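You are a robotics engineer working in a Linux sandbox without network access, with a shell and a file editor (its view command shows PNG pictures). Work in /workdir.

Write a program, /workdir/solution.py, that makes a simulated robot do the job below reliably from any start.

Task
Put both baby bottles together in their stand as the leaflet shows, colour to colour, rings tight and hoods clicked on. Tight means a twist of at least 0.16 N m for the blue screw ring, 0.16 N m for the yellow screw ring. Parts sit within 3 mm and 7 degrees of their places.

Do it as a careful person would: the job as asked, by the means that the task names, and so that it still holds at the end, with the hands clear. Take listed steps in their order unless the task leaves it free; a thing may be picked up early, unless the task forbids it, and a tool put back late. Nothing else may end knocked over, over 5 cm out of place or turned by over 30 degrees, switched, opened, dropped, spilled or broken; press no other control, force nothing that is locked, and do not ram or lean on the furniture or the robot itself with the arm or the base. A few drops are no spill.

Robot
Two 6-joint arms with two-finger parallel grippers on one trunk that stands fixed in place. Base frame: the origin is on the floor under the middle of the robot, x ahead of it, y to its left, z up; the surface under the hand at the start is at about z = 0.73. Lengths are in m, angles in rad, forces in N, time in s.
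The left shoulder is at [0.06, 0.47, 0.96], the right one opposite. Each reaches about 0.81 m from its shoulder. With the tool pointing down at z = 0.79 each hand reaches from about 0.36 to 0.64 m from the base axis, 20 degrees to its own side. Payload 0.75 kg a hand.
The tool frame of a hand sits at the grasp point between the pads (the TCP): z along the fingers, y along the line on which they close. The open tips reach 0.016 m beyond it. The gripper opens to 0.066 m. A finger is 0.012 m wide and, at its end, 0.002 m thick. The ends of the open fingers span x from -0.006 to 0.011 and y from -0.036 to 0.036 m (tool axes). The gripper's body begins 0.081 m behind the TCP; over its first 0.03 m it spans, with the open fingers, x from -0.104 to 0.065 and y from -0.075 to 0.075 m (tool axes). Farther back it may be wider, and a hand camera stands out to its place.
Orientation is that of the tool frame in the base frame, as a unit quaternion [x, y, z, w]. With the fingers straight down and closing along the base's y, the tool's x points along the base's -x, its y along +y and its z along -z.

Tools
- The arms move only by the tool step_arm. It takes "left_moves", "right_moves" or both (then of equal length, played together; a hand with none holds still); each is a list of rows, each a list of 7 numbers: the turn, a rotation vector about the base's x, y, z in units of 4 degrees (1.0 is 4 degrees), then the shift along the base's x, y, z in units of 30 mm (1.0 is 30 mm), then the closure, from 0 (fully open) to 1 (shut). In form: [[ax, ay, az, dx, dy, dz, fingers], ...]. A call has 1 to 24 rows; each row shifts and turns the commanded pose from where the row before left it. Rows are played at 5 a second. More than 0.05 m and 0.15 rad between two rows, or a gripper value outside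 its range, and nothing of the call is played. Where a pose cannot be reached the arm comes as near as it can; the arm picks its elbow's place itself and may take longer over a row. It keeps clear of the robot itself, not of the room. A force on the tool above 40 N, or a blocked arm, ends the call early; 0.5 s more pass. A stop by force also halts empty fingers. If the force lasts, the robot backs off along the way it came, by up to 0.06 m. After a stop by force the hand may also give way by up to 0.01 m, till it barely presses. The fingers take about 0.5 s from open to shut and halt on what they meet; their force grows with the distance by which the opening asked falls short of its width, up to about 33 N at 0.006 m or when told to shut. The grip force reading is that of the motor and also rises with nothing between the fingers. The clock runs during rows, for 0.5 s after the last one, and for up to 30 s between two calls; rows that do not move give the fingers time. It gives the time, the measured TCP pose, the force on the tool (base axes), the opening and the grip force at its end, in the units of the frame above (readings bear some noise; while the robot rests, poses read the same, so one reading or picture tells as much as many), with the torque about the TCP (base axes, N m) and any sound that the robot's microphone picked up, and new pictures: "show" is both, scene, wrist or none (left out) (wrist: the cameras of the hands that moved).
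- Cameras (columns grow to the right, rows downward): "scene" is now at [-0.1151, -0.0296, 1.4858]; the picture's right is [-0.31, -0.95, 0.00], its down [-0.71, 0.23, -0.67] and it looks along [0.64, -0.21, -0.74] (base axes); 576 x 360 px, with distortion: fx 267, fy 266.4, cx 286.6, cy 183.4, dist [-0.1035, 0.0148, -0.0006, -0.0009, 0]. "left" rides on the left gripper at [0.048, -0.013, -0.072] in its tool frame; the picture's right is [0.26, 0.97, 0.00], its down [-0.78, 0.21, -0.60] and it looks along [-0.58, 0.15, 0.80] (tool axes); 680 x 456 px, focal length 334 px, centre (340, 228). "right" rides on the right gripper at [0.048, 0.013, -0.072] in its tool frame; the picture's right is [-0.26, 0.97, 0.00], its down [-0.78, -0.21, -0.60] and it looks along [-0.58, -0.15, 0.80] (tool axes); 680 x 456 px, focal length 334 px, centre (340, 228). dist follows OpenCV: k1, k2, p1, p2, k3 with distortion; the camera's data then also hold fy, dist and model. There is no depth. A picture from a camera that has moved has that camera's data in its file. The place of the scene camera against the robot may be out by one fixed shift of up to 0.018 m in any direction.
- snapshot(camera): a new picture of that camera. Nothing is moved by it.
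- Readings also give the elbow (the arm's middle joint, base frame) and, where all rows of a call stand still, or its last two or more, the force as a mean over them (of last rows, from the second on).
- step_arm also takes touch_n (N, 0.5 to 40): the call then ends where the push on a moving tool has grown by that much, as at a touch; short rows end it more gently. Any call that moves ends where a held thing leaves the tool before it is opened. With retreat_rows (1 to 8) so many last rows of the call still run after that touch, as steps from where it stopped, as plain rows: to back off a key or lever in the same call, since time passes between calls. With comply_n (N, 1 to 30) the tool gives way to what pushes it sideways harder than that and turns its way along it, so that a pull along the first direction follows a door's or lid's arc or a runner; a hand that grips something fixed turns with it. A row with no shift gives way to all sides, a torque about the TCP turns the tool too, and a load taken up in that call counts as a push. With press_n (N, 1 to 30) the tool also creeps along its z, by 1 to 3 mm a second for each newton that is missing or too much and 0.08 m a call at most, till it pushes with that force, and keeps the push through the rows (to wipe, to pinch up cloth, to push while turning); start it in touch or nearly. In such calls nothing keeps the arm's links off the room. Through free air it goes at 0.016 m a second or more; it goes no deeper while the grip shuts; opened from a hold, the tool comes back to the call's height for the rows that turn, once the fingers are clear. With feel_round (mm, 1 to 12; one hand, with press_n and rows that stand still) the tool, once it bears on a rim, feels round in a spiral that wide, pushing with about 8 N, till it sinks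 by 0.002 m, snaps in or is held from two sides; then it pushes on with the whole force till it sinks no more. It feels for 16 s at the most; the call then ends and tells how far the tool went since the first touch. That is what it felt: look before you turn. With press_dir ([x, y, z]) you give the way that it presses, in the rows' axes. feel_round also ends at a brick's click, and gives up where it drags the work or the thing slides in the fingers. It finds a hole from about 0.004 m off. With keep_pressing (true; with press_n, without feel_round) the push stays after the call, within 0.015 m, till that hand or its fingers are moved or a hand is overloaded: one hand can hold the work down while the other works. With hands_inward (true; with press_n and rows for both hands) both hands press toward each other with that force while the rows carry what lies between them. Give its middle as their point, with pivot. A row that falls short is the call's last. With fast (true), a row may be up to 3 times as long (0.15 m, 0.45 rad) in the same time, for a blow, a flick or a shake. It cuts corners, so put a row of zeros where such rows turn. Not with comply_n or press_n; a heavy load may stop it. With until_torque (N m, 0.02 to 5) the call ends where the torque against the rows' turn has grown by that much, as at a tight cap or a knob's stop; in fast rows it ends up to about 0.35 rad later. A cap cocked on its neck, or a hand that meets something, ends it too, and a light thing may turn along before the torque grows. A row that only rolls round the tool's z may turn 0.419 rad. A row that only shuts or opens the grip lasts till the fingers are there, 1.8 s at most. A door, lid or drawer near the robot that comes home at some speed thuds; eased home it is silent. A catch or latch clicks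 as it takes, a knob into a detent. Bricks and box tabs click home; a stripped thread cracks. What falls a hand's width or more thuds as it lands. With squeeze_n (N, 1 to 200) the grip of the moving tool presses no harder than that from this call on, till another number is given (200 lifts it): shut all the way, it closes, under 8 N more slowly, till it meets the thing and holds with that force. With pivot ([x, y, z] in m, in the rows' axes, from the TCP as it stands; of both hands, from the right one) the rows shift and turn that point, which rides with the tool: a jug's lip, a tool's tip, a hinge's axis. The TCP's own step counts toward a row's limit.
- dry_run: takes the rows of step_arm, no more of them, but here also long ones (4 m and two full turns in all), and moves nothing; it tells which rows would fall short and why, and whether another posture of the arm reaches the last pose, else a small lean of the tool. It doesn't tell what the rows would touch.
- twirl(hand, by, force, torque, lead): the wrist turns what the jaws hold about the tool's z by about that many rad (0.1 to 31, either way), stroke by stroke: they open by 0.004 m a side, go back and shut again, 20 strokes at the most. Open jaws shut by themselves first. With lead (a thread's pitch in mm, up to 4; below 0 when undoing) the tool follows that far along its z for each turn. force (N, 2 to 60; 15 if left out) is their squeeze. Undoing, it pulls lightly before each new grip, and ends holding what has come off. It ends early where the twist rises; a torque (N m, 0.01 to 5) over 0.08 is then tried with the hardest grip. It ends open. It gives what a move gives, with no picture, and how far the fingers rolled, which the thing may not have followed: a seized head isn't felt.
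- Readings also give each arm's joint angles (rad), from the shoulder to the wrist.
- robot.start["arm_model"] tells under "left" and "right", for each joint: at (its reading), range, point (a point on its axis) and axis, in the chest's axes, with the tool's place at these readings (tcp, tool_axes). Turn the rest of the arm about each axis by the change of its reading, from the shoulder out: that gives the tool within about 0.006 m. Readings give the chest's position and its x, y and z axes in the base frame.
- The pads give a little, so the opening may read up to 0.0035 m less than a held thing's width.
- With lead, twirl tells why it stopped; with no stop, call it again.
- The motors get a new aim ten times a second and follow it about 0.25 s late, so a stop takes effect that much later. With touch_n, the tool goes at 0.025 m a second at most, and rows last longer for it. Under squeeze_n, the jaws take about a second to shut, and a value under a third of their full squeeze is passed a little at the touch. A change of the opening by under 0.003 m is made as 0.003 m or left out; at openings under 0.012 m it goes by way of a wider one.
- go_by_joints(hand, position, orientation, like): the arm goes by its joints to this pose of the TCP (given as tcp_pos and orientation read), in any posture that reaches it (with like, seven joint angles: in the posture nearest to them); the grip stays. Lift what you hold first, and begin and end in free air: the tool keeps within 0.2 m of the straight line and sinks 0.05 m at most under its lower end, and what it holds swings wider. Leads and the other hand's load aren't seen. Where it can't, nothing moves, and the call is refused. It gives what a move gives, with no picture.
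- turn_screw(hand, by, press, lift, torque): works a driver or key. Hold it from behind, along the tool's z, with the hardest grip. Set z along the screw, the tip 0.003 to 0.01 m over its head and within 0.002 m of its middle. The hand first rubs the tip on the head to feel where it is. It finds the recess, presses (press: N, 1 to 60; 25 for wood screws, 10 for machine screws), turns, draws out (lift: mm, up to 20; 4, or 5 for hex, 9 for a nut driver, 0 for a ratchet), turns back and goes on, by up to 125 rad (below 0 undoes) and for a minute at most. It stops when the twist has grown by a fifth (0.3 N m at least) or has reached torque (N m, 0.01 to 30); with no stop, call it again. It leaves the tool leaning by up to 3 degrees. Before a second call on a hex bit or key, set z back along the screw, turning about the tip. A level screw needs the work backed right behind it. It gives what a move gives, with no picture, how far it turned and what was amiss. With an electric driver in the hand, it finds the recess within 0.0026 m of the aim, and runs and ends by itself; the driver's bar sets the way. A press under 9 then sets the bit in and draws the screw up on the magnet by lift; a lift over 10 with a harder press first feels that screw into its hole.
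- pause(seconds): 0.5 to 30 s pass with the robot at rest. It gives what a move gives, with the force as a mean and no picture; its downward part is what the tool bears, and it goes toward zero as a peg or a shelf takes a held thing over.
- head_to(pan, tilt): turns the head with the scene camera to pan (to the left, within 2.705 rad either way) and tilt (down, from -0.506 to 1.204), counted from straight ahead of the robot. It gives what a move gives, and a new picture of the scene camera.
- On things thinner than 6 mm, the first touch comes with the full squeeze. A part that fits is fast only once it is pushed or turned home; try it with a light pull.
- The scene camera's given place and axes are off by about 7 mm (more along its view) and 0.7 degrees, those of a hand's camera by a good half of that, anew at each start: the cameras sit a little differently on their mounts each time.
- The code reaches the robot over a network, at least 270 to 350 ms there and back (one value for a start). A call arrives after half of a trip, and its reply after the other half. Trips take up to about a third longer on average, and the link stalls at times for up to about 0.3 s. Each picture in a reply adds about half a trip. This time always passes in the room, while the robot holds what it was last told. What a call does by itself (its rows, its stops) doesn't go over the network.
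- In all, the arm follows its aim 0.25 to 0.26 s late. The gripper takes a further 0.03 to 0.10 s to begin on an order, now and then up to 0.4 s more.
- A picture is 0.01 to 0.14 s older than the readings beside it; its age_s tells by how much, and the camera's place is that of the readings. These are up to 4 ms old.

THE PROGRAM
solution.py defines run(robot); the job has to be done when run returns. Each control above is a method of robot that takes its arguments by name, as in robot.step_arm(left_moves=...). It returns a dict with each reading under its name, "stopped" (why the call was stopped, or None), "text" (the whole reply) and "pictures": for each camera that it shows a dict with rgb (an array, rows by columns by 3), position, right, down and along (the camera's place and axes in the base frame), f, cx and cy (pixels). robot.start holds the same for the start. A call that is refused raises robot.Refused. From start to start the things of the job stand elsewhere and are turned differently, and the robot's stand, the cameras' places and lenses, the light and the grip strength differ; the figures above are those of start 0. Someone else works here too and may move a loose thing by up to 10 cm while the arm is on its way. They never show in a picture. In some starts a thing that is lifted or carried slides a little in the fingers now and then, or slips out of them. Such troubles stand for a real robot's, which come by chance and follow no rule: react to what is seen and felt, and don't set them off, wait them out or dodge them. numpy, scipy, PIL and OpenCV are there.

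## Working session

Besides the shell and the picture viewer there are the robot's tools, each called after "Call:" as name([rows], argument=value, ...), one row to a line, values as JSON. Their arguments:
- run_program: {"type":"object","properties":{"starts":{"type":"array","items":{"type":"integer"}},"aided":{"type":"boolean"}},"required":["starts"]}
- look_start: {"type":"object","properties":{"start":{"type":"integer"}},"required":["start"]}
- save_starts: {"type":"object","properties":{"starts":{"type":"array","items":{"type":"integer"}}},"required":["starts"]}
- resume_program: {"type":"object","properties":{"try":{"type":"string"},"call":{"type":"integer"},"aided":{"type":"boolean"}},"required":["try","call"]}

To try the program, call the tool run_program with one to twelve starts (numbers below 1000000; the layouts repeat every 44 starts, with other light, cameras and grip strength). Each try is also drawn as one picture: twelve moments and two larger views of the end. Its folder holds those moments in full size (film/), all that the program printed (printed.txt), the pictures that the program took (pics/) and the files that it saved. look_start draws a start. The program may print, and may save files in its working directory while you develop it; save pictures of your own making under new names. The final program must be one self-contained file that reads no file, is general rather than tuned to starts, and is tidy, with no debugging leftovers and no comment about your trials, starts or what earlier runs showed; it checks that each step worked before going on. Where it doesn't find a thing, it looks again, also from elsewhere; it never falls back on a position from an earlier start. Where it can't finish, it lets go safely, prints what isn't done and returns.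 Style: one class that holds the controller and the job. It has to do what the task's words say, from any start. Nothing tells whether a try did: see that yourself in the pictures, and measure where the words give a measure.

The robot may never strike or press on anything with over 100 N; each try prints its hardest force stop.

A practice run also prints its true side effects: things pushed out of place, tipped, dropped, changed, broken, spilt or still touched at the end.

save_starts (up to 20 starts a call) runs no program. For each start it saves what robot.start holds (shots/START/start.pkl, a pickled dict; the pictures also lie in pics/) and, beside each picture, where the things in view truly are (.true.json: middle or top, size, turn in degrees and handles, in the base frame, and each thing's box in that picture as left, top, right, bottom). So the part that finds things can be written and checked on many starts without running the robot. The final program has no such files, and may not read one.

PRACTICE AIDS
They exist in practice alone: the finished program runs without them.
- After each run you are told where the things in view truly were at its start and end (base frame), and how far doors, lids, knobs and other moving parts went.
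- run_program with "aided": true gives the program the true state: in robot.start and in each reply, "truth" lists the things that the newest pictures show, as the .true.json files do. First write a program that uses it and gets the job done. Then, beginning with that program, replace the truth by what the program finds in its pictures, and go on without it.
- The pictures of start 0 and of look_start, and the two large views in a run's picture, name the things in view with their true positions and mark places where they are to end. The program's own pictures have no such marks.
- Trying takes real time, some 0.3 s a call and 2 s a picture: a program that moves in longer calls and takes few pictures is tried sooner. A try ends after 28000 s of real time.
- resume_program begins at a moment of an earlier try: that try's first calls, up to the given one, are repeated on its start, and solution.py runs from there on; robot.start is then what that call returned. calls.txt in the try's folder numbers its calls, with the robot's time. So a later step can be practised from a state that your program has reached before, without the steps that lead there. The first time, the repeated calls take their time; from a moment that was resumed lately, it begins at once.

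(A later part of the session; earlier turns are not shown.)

```bash
cd /workdir && wc -l dev/p1.py dev/p2.py dev/p3.py && cat dev/p3.py
```

```text
  489 dev/p1.py
  462 dev/p2.py
  557 dev/p3.py
 1508 total

    def confirms(self, view, thing):
        """Whether the picture shows the thing in its place, or can't show it."""
        match = match_edges(view, thing, self.things, 4)
        self.note(f"      confirm {thing.name} {match and (match.confirmed, match.expected)}")  #D
        return match is None or match.expected < 15 or match.confirmed > 0.45 * match.expected

    def find_stand(self, views, anywhere=False):
        """Fits the stand with all that stands in it, then each bottle in its socket; tells whether it was found."""
        stand, things = self.stand, self.things
        whole = make_thing("stand", "white", np.r_[stand.p[:2], BOARD_Z], stand.R)
        whole.pieces[1:1] = [(shape, shade, offset + SOCKET_AT[colour])
                             for colour, stack in self.stacks.items() for shape, shade, offset in stack.pieces]
        self.things = [self.board] + self.others(stand, *self.stacks.values(), *(arm.load for arm in self.arms.values()))
        share = self.refine(whole, views, [0.006, 0.006, 0.0005], 0.002)
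        found = share > 0.58 or anywhere and self.search(whole, views, 0.55)
        self.things = things
        self.note(f"      stand {share:.2f} {found} moved {np.round((whole.p - stand.p) * 1000, 1)} yaw {np.degrees(turn_of(whole.R)[2]):.1f}")  #D
        if found:
            stand.p, stand.R = whole.p, about_z(turn_of(whole.R)[2])
            for colour, stack in self.stacks.items():
                stack.p, stack.R = stand.p + stand.R @ SOCKET_AT[colour], np.eye(3)
                set_prior(stack, [0.0008, 0.0008, 0.0002], 0.001)
                self.fit(views, [stack], spans=(5, 3, 2))
        self.sketch(views[0], "stand")  #D
        self.sketch(views[-1], "stand")  #D
        return found

    def check_stand(self, views):
        if not self.find_stand(views):
            raise RuntimeError("the stand isn't where it was")

    def review(self):
        """Checks from the head that all things are where they were, and looks for those that aren't."""
        for hand in self.arms:
            self.park(hand)
        scene = self.scene_view()
        for part in self.loose:
            if self.knows(part) and not self.confirms(scene, part):
                self.forget(part)
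        if not self.confirms(scene, self.stand):
            self.find_stand([scene], anywhere=True)
            self.check_stand(self.study(self.stand.p))
        missing = [part for part in self.loose if not self.knows(part)]
        self.search_missing([scene])
        self.note(f"   missing {[part.name for part in missing]}") if missing else None  #D
        for part in missing:
            self.forget(part)
        for part in missing:
            if not self.knows(part):
                self.search_missing(self.study(np.r_[middle_of(part)[:2], BOARD_Z + 0.02]))

    def study(self, p, count=3):
        """Pictures of a place from several sides, by the nearer hand."""
        return self.look_around(min(self.arms, key=lambda hand: np.linalg.norm(SHOULDER[hand] - p)), [p] * count)

    def hunt(self, part, colour):
        """Looks for a missing part in its seat, then all over the table; tells whether it is in its seat."""
        if self.on_seat(part, colour, self.study(self.seat(part, colour))):
            return True
        for place in [np.array([x, y, BOARD_Z]) for y in (-0.1, -0.32, 0.12, -0.55, 0.35) for x in (0.28, 0.54)]:
            if not self.knows(part):
                self.search_missing(self.study(place, 2))
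        if not self.knows(part):
            raise RuntimeError(f"the {part.name} wasn't found")
        return False

    # Planning

    def seat(self, part, colour):
        foot = self.stacks[colour].p if colour in self.stacks else self.stand.p + self.stand.R @ SOCKET_AT[colour]
        return foot + PARTS[part.kind].seat * UP

    def part_for(self, kind, colour):
        parts = [part for part in self.loose if part.kind == kind and part.colour in (colour, "tan")]
        return max(parts, key=lambda part: (self.knows(part), part.p @ self.stand.R @ SOCKET_AT[colour]))

    def grips(self, part):
        """Each hand, grasp and hold for a part; from its foot's side the fingers can take it only where it is widest."""
        return [(hand, grasp_of(hold, lean), hold) for hand in self.arms for hold in map(HOLDS.get, PARTS[part.kind].holds)
                for lean in LEANS if abs(lean) < 1.5 or hold.width > 2 * part.shape.radius - 0.001]

    def held_grip(self, hand):
        """The grip that a hand has; fingers that came lower than planned are no reason to reject a place."""
        arm = self.arms[hand]
        return hand, raised(arm.grasp, max(0, arm.taken_at - arm.grasp[0][2])), arm.hold

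    def efforts(self, grips, frame, obstacles):
        """For each grip of a part that has this pose, the least effort, and the pose spun about its axis for that."""
        costs, frames = np.full(len(grips), 3.0), [None] * len(grips)
        for turned in (spun(frame, spin) for spin in SPINS):
            for i, (hand, grasp, hold) in enumerate(grips):
                if turned[1][2] @ grasp[1][:, 2] < -0.2:
                    cost = hold.bother + self.effort(hand, compose(turned, grasp), 0.085, obstacles, costs[i] - hold.bother)
                    if cost < costs[i]:
                        costs[i], frames[i] = cost, turned
        return np.where(costs < 3, costs, np.inf), frames

    def foresee(self, part):
        """What will stand in the way when it is this part's turn."""
        kinds = list(PARTS)[:list(PARTS).index(part.kind) + 1]
        towers = [make_thing("bottle", colour, self.stand.p + self.stand.R @ at) for colour, at in SOCKET_AT.items()]
        for tower in towers:
            tower.pieces = [(SHAPES[kind], tower.colour, PARTS[kind].seat * UP) for kind in kinds]
        return towers + [thing for thing in self.others(part) if thing.kind not in kinds[:-1]]

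    def hemmed_in(self, part):
        """Whether a part can be gripped much better now than at its turn."""
        if part.shifted or not self.knows(part):
            return False
        now, later = (min(self.efforts(self.grips(part), (part.p, part.R), obstacles)[0])
                      for obstacles in (self.others(part), self.foresee(part)))
        return later > max(0.65, now + 0.2)

    def spots(self, part, lying):
        """Poses on free parts of the board, near both arms, in which to set a part down."""
        grid = [self.board.p + self.board.R @ (x, y, BOARD_Z - TABLE_Z) for x in np.linspace(-0.115, 0.115, 13)
                for y in np.linspace(-0.245, 0.245, 25)]
        room = [min(distance_to(thing, np.array([p + 0.005 * UP])) for thing in self.others(part)) for p in grid]
        remote = [max(np.linalg.norm((p - shoulder)[:2]) for shoulder in SHOULDER.values()) for p in grid]
        order = np.argsort(np.array(remote) - 2 * np.minimum(room, 0.09))
        frames = []
        for i in order:
            if len(frames) < 18 and room[i] > 0.046 and all(np.linalg.norm(grid[i] - p) > 0.035 for p, _ in frames):
                frames.append((np.r_[grid[i][:2], BOARD_Z], np.eye(3)))
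        for i in [i for i in order if lying and room[i] > 0.04 + part.shape.height / 2][:8:4]:
            for axes in (about_z(a) @ about_y(tilt) for tilt in PARTS[part.kind].rests if tilt < 3 for a in SPINS[::2]):
                foot = grid[i][:2] - axes[:2, 2] * part.shape.height / 2
                frames.append((np.r_[foot, BOARD_Z - (part.shape.hull @ axes[2]).min()], axes))
        return frames

    def plan(self, part, colour, early, holder=None):
        """The next move: a grip, the part's pose as it is picked up or put down, and whether that is its seat.

        A part goes by way of the board where no single grip serves well, or where it is too early for its seat."""
        grips, seat = self.grips(part), self.seat(part, colour)
        count, around_seat = len(grips), self.others(part, self.stacks.get(colour))
        if holder:
            first = np.r_[np.full(count, np.inf), 0]
            grips.append(self.held_grip(holder))
        else:
            first, starts = self.efforts(grips, (part.p, part.R), around_seat if part.p[2] > 0.8 else self.others(part))
        onward, ends = self.efforts(grips, (seat, np.eye(3)), around_seat)
        onward[[hold.bother > 0 for _, _, hold in grips]] = np.inf
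        rest = onward + (np.inf if early else 0)
        if min(first + rest) > RELAY_EFFORT + 0.6:
            lying = not any(cost < 1.5 and tilt_of(grasp[1]) > 2.1 for cost, (_, grasp, _) in zip(first, grips))
            obstacles = self.others(part) + (self.foresee(part)[:2] if early else [])
            tables = [self.efforts(grips, spot, obstacles) for spot in self.spots(part, lying)]
            for costs, frames in tables * 2:
                detour = costs + RELAY_EFFORT + min((costs + onward)[:count])
                ends = [new if better else old for new, old, better in zip(frames, ends, detour < rest)]
                rest, onward = np.minimum(rest, detour), np.minimum(onward, detour)
        i = np.argmin(first + rest)
        if first[i] + rest[i] == np.inf:
            raise RuntimeError(f"no grip brings the {part.name} to its place")
        self.note(f"   plan {part.name}->{colour} {grips[i][0]} lean {np.pi - tilt_of(grips[i][1][1]):.2f} low {grips[i][2].low} cost {first[i]:.2f}+{rest[i]:.2f} from {np.round(part.p, 3)} to {np.round(ends[i][0], 3)} tilt {tilt_of(ends[i][1]):.2f} early {early}")  #D
        return grips[i], (ends if holder else starts)[i], ends[i][0] is seat

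    def plan_stroke(self, stack):
        """The hand, the grasp and the run of headings that turn a ring farthest with the least lean."""
        strokes = []
        for hand in self.arms:
            spins = bearing(hand, stack.p) + np.arange(13, -14, -1) * 0.135
            for lean in np.arange(0, 0.85, 0.1):
                grasp = grasp_of(HOLDS["collar"], lean)
                costs = np.array([self.effort(hand, compose((stack.p + RING_HOME * UP, about_z(spin)), grasp), 0.04,
                                              self.others(stack), lean ** 2 + 0.55) for spin in spins])
                able = np.flatnonzero(costs < np.inf)
                for run in np.split(able, np.flatnonzero(np.diff(able) > 1) + 1):
                    if len(run) > 6:
                        strokes.append((2 * lean ** 2 + 7 / len(run), hand, grasp, spins[run]))
        if not strokes:
            raise RuntimeError("no hand can turn the ring")
        return min(strokes, key=lambda stroke: stroke[0])[1:]

    # Handling

    def lower(self, hand, pose, height, beyond=0.0, lag=0.0047):
        """Comes down to a pose from that far above it in short stages; tells whether the hand kept up within the lag."""
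        stages = [raised(pose, h) for h in np.linspace(height, 0.002, 2 + int(height / 0.014))]
        for above, below in zip(stages, stages[1:]):
            self.follow(hand, self.line(hand, below, 0.003, above))
            miss = self.trim(hand, below, gain=0)
            self.note(f"      lower {(below[0][2] - pose[0][2]) * 1000:.0f} miss {np.round(miss * 1000, 1)} F {self.reading[hand + '_ft_force']} w {self.reading[hand + '_gripper_width']}")  #D
            if miss[2] < -lag:
                return False
            self.trim(hand, below, gain=0.6 if miss[2] > -0.55 * lag else 0)
        self.follow(hand, self.line(hand, raised(pose, -beyond), 0.003, stages[-1]), rest=1)
        self.note(f"      lowered miss {np.round((pose[0] - self.tool(hand)[0]) * 1000, 1)} F {self.reading[hand + '_ft_force']} w {self.reading[hand + '_gripper_width']}")  #D
        return True

    def rise(self, hand, height):
        self.follow(hand, self.line(hand, raised(self.tool(hand), height), 0.008), rest=1)

    def let_go(self, hand):
        """Takes the weight off the hand, opens it and lifts it clear of what it held."""
        arm, tool = self.arms[hand], self.tool(hand)
        part, arm.load = arm.load, None
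        self.follow(hand, self.line(hand, tool))
        self.grip(hand, 0.0)
        if part:
            (part.p, part.R), part.squash = compose(tool, invert(arm.grasp)), np.ones(3)
            self.rise(hand, highest(part) + 0.04 - tool[0][2])

    def holds(self, hand):
        return self.reading[hand + "_gripper_width"] > 0.3 * self.arms[hand].hold.width

    def inspect(self, hand):
        """Measures how the held part sits in the fingers; gives the picture."""
        arm, view = self.arms[hand], self.hand_view(hand)
        part, kind, tool = arm.load, PARTS[arm.load.kind], self.tool(hand, view.q)
        if not self.holds(hand):
            raise RuntimeError(f"the {part.name} slipped out of the fingers")
        if part.kind in SOFT:
            dent = max(0, arm.hold.width - self.reading[hand + "_gripper_width"] - 0.0004)
            part.squash[1] = 1 - min(dent, 0.006) / HOLDS[kind.holds[0]].width
        share = 0.0
        for slide, swing in ((0, 0), (0.005, 0), (0, 2.5), (0, -2.5), (0.01, 0), (0.016, 0), (0.023, 0)):
            if share < 0.8:
                part.p, part.R = raised(compose((tool[0], tool[1] @ about_y(swing * kind.sway)), invert(arm.grasp)), -slide)
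                fitted = self.refine(part, [view], [0.003, 0.0005, 0.003], [0.004, kind.sway])
                if not share or fitted > share + 0.05:
                    share, best = fitted, (part.p, part.R)
        part.p, part.R = best
        self.note(f"      held {share:.2f} w {self.reading[hand + '_gripper_width']} foot {np.round(invert(arm.grasp)[0] * 1000, 1)} -> {np.round(compose(invert(tool), (part.p, part.R))[0] * 1000, 1)} axis {np.round(arm.grasp[1][2], 3)} -> {np.round(tool[1].T @ part.R[:, 2], 3)}")  #D
        self.sketch(view, "held", part)  #D
        if share < 0.58:
            raise RuntimeError(f"the {part.name} isn't seen clearly in the fingers")
        arm.grasp, view.held = compose(invert((part.p, part.R)), tool), [SimpleNamespace(**vars(part))]
        return view

    def check_hold(self, hand):
        arm = self.arms[hand]
        if arm.grasp[0][2] - arm.taken_at > PARTS[arm.load.kind].slack:
            raise RuntimeError(f"the {arm.load.name} slid in the fingers")

    def confirm_near(self, thing, views):
        """Corrects the pose of a thing that should be about where it was."""
        before, flat = (thing.p, thing.R), tilt_of(thing.R) < 0.03
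        share = self.refine(thing, views, [0.005, 0.005, 0.0005] if flat else 0.004, 0.002 if flat else 0.05)
        self.note(f"      near {thing.name} {share:.2f} moved {np.round((thing.p - before[0]) * 1000, 1)}")  #D
        self.sketch(views[-1], "near")  #D
        if share < 0.5:
            thing.p, thing.R = before
            raise RuntimeError(f"the {thing.name} isn't where it was")

    def close_on(self, hand, hold, pose, axis, tries):
        """Shuts the fingers, again a little up or down the axis while they catch the wrong width."""
< truncated lines 255-273 >
...R), grasp)
        self.settle(hand, raised(pose, height), within=0.002)
        if not self.lower(hand, pose, height, 0.001, lag=0.009):
            raise RuntimeError(f"the {hand} hand met something over the {part.name}")
        self.close_on(hand, hold, pose, part.R[:, 2], 3 if part.kind == "teat" else 1)
        arm.load, arm.hold, arm.taken_at, arm.origin = part, hold, grasp[0][2], (part.p, part.R)
        arm.grasp = (self.tool(hand)[0] - part.p) @ part.R * [1, 0, 1], grasp[1]
        self.rise(hand, 0.025)
        self.inspect(hand)
        self.check_hold(hand)

    def set_down(self, hand, frame):
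        pose = compose(frame, self.arms[hand].grasp)
        self.settle(hand, raised(pose, 0.025), within=0.004)
        self.lower(hand, pose, 0.025, 0.003)
        self.let_go(hand)

    def set_aside(self, hand, frame):
        part = self.arms[hand].load
        self.travel(hand, raised(compose(frame, self.arms[hand].grasp), 0.05))
        self.inspect(hand)
        self.set_down(hand, frame)
        part.p, part.R = frame

    def unload(self, hand):
        """Sets the held part down by feel, on the nearest good spot or else where it came from."""
        arm = self.arms[hand]
        choices = [(99, arm.origin)]
        for spot in self.spots(arm.load, True):
            (cost,), (frame,) = self.efforts([self.held_grip(hand)], spot, self.others(arm.load))
            choices.append((cost + 2 * tilt_of(spot[1]) + 3 * np.linalg.norm(spot[0] - self.tool(hand)[0]), frame))
        frame = min(choices, key=lambda choice: choice[0])[1]
        self.travel(hand, raised(compose(frame, arm.grasp), 0.04))
        self.set_down(hand, frame)

    def deliver(self, hand, colour, axes):
        """Lines the held part up over its seat, by eye, and lets it go once it has sunk into it.

        Where it meets the rim it is lifted and tried again, a little along the camera's sight, which is judged least well."""
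        arm = self.arms[hand]
        part, kind, self.sounds, aside = arm.load, PARTS[arm.load.kind], "", 0

        def pose(height):
            return compose((self.seat(part, colour) + aside + height * UP, axes), arm.grasp)

        def lined_up(height, within, tilt):
            miss = part.p - self.seat(part, colour) - aside - height * UP
            self.note(f"      lined up {height} {np.round(miss * 1000, 1)} tilt {tilt_of(part.R):.3f} {self.true_offset(part, colour)}")  #D
            return np.linalg.norm(miss[:2]) < within and abs(miss[2]) < 0.0033 and tilt_of(part.R) < tilt

        def hover(height, within):
            self.settle(hand, pose(height), invert(arm.grasp)[0], within)
            views.append(self.inspect(hand))
            return self.find_stand(views[-4:])

        views = self.look_beside(hand, pose(kind.clear))
        self.check_hold(hand)
        seen = self.find_stand(views)
        self.travel(hand, pose(kind.clear + 0.024))
        if not hover(kind.clear, 0.004) and not seen:
            self.check_stand(views[-1:])
        for nudge in (0, 0, 0.0012, -0.0012)[:kind.tries]:
            aside = nudge * unit(np.cross(pose(0)[1][:, 1], UP))
            for _ in range(3):
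                hover(kind.gap, kind.within)
                if lined_up(kind.gap, 1.5 * kind.within, 0.05):
                    break
            if self.lower(hand, pose(0), kind.gap, 0.0015) and self.inspect(hand) and lined_up(0, 0.005, 0.12):
                self.let_go(hand)
                return self.on_seat(part, colour, [self.hand_view(hand)]) or self.on_seat(part, colour, self.study(part.p))
            self.rise(hand, 0.012)
            views.clear()
        self.rise(hand, kind.clear)
        raise RuntimeError(f"the {part.name} didn't go into its seat")

    def on_seat(self, part, colour, views):
        """Whether the pictures show the part in its seat; if so, it joins that bottle."""
        self.forget(part)
        self.things.append(part)
        part.p, part.R = self.seat(part, colour), np.eye(3)
        self.find_stand(views)
        part.p = seat = self.seat(part, colour)
        share = self.refine(part, views, 0.0015, 0.05)
        miss = part.p - seat
        self.note(f"   on seat {share:.2f} {np.round(miss * 1000, 1)} tilt {tilt_of(part.R):.3f} {self.true_offset(part, colour)}")  #D
        self.sketch(views[0], "seat")  #D
        if share < 0.65 or np.linalg.norm(miss[:2]) > 0.0028 or abs(miss[2]) > 0.003 or tilt_of(part.R) > 0.07:
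            self.forget(part)
            if len(views) > 1:
                self.search_askew(part, seat, views)
            return False
        self.loose = [other for other in self.loose if other is not part]
        if part.kind == "bottle":
            part.p, part.R = np.r_[middle_of(part)[:2], BOARD_Z + SOCKET_AT[colour][2]], np.eye(3)
            self.stacks[colour] = part
        else:
            self.stacks[colour].pieces.append((part.shape, part.colour, PARTS[part.kind].seat * UP))
            self.forget(part)
        return True

    def search_askew(self, part, seat, views):
        """Looks for a part that hangs crooked on its seat."""
        fits = []
        for axes in [np.eye(3)] + [about_z(a) @ about_y(tilt) for tilt in (0.3, 0.65, 1.0) for a in SPINS[::3]]:
            part.p, part.R = seat + 0.01 * (UP - axes[:, 2]) + 0.003 * UP, axes
            set_prior(part, 0.008, 0.25)
            fits.append((*self.fit(views, [part], (0.015,), (12, 8, 5, 3, 2)), part.p, part.R))
        share, part.p, part.R = max(fits, key=lambda fit: fit[0])
        self.note(f"   askew {share:.2f} {np.round((part.p - seat) * 1000, 1)} tilt {tilt_of(part.R):.3f}")  #D
        if share > 0.6:
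            self.things.append(part)

    # The steps

    def next_part(self, kind, colour):
        """The part to handle now, its bottle's colour, and whether it is only to be moved out of a tight corner."""
        queue = [(self.part_for(*step), step[1], step != (kind, colour)) for step in ORDER[ORDER.index((kind, colour)):]]
        return next((entry for entry in queue if entry[0].kind != kind and self.hemmed_in(entry[0])), queue[0])

    def mount(self, kind, colour):
        """Brings a part to its seat; first moves aside the parts that would be out of reach later."""
        for _ in range(8):
            self.review()
            for part in self.loose:
                if part.kind == kind and part.colour in (colour, "tan") and not self.knows(part) and self.hunt(part, colour):
                    return
            part, bottle, early = self.next_part(kind, colour)
            part.shifted |= early
            if (tilt_of(part.R) > 0.03 or self.near_edge(part.p)) and self.locate(part, self.study(middle_of(part))) < 0.55:
                self.forget(part)
                continue
            (hand, grasp, hold), (part.p, part.R), _ = self.plan(part, bottle, early)
            self.make_way_for(hand)
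            self.pick(part, hand, grasp, hold)
            _, frame, seated = self.plan(part, bottle, early, hand)
            if not seated:
                self.set_aside(hand, frame)
            elif self.deliver(hand, colour, frame[1]):
                return
        raise RuntimeError(f"the {colour} bottle's {kind} isn't in its place")

    def ring_height(self, stack, views):
        """Measures where a bottle is and how high its ring sits on it."""
        self.check_stand(views)
        shape, colour, offset = stack.pieces.pop()
        ring = make_thing("ring", colour, stack.p + offset)
        share = self.refine(ring, views, [0.0005, 0.0005, 0.002], 0.002)
        height = ring.p[2] - stack.p[2] if share > 0.55 else offset[2]
        stack.pieces.append((shape, colour, height * UP))
        self.note(f"   ring {share:.2f} height {offset[2] * 1000:.1f} -> {height * 1000:.1f} {self.true_ring(colour)}")  #D
        return height

    def twist(self, hand, path, press):
        """Plays a part of a stroke; gives the torque against it."""
        self.follow(hand, path, press=press)
        self.note(f"      turn {len(path)} F {self.reading[hand + '_ft_force']} T {self.reading[hand + '_ft_torque']} w {self.reading[hand + '_gripper_width']} p {np.round(self.tool(hand)[0] * 1000, 1)}")  #D
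        return self.reading[hand + "_ft_torque"][2]

    def stroke(self, hand, path, heights, friction):
        """Turns the gripped ring, pressing on it so that the bottle's foot holds against the twist.

        Near home it goes bit by bit and feels the twist. Gives how far it got and whether the ring is tight."""
        press = SCREW_PRESS * np.interp(heights - RING_HOME, [0.001, 0.0015], [1, 0.75])
        last, twists = max(0, (heights > RING_HOME + 0.001).sum() - 1), [0, 0]
        self.twist(hand, path[:1] * 3 + path[:last + 1], np.r_[press[0] * np.arange(1, 4) / 4, press[:last + 1]])
        while last < len(path) - 1 and not (twists[-2] > TWIST and twists[-1] > 1.4 * TWIST):
            first, last = last + 1, min(last + 3, len(path) - 1)
            twists.append(self.twist(hand, path[first:last + 1], press[first:last + 1]) - friction)
        self.follow(hand, [path[last]] * 3, press=press[last] * np.array([2, 1, 0]) / 3)
        return last, twists[-2] > TWIST and twists[-1] > 1.4 * TWIST

    def tighten(self, colour):
        """Screws a ring down stroke by stroke, always about the same axis, so that the stand doesn't wander."""
        self.review()
        stack = self.stacks[colour]
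        hand, grasp, spins = self.plan_stroke(stack)
        self.note(f"   stroke {hand} lean {np.pi - tilt_of(grasp[1]):.2f} spins {spins[0]:.2f} {spins[-1]:.2f}")  #D

        def pose(spin, height):
            return compose((foot + height * UP, about_z(spin)), grasp)

        def path(heights):
            return [self.joints_for(hand, pose(*at)) for at in np.broadcast(spins, heights)]

        foot = stack.p
        self.make_way_for(hand)
        height = self.ring_height(stack, self.look_beside(hand, pose(np.median(spins), RING_HOME + 0.06)))
        foot, last, tight = stack.p, 6, False
        self.travel(hand, pose(spins[0], height + 0.05))
        self.settle(hand, pose(spins[0], height + 0.024), within=0.004)
        friction = np.mean([self.twist(hand, path(height + 0.024)[i:i + 2], 0.0) for i in (1, 3, 5)])
        for _ in range(int(10 * np.pi / np.ptp(spins))):
            self.follow(hand, path(height + 0.024)[last::-1])
            self.check_stand([self.hand_view(hand)])
            self.note(f"   height {height * 1000:.1f} off {np.round((stack.p - foot) * 1000, 1)} {self.true_ring(colour)}")  #D
            if np.linalg.norm((stack.p - foot)[:2]) > 0.004:
                foot = stack.p
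            self.settle(hand, pose(spins[0], height), within=0.0012, level=0.0016)
            self.close_on(hand, HOLDS["collar"], pose(spins[0], height), UP, 3)
            heights = np.maximum(RING_HOME, height - PITCH * (spins[0] - spins) / (2 * np.pi))
            last, tight = self.stroke(hand, path(heights - 0.0015), heights, friction)
            height = heights[last]
            stack.pieces[-1] = (*stack.pieces[-1][:2], height * UP)
            self.grip(hand, 0.0)
            self.rise(hand, 0.055 if tight else 0.02)
            if tight:
                break
        if not tight or self.ring_height(stack, [self.hand_view(hand)]) > RING_HOME + 0.0042:
            raise RuntimeError(f"the {colour} ring isn't tight")

    def click(self, colour):
        """Presses on a hood's top with the shut fingers till it is heard to snap."""
        self.review()
        stack = self.stacks[colour]
        grips = [(hand, grasp_of(HOLDS["top"], lean), HOLDS["top"]) for hand in self.arms for lean in np.arange(0, 0.85, 0.1)]
        costs, frames = self.efforts(grips, (stack.p + stack.pieces[-1][2], np.eye(3)), self.others(stack))
        if min(costs) == np.inf:
            raise RuntimeError(f"no hand can press the {colour} hood")
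        (hand, grasp, _), (_, axes) = grips[np.argmin(costs)], frames[np.argmin(costs)]
        self.make_way_for(hand)
        self.travel(hand, raised(compose((stack.p + stack.pieces[-1][2], axes), grasp), 0.035))
        self.check_stand([self.hand_view(hand)])
        pose = compose((stack.p + stack.pieces[-1][2], axes), grasp)
        self.grip(hand, 1.0, squeeze_n=200)
        self.settle(hand, raised(pose, 0.008))
        self.lower(hand, pose, 0.008)
        q, force = self.joints_for(hand, pose), 0.0
        while "snap" not in self.sounds and force < 36:
            force += 6
            self.follow(hand, [q] * 3, press=force - np.array([4, 2, 0]))
            self.note(f"      press {force} F {self.reading[hand + '_ft_force']} p {np.round((self.tool(hand)[0] - pose[0]) * 1000, 1)}")  #D
        self.follow(hand, [q] * 4, press=force * np.arange(3, -1, -1) / 4)
        self.rise(hand, 0.04)
        self.grip(hand, 0.0)
        if "snap" not in self.sounds:
            raise RuntimeError(f"the {colour} hood didn't click")
        self.check_stand([self.hand_view(hand)])

    # The job

    def back_off(self):
        """Sets down what the hands carry, opens them and takes them out of the way."""
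        for hand, arm in self.arms.items():
            if arm.load and not self.holds(hand):
                arm.load.squash = np.ones(3)
                self.forget(arm.load)
                arm.load = None
            if arm.load:
                self.unload(hand)
            elif arm.closure:
                self.let_go(hand)
        for hand in self.arms:
            self.park(hand)

    def attempt(self, step, *arguments):
        for failures in range(8):
            try:
                if failures:
                    self.back_off()
                return step(*arguments)
            except (RuntimeError, self.robot.Refused) as trouble:
                print(f"Trouble: {trouble}")
                self.note(f"  !! {trouble} t={self.reading['t']} calls={self.calls}")  #D
        raise RuntimeError("it failed again and again")

    def run(self):
        steps = [("look at the table", self.survey)]
        for kind, colour in ORDER:
            steps.append((f"put the {kind} for the {colour} socket in place", self.mount, kind, colour))
            if kind == "ring":
                steps.append((f"tighten the {colour} ring", self.tighten, colour))
            if kind == "hood":
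                steps.append((f"click the {colour} hood on", self.click, colour))
        try:
            while steps:
                self.checkpoint(steps)  #D
                self.attempt(*steps[0][1:])
                steps.pop(0)
        except RuntimeError:
            print("Not done: " + "; ".join(step[0] for step in steps))
        try:
            self.attempt(self.back_off)
        except RuntimeError:
            print("Not done: clear the hands")
        if not steps:
            print("Both bottles are together in the stand.")


def run(robot):
    BottleJob(robot).run()
```

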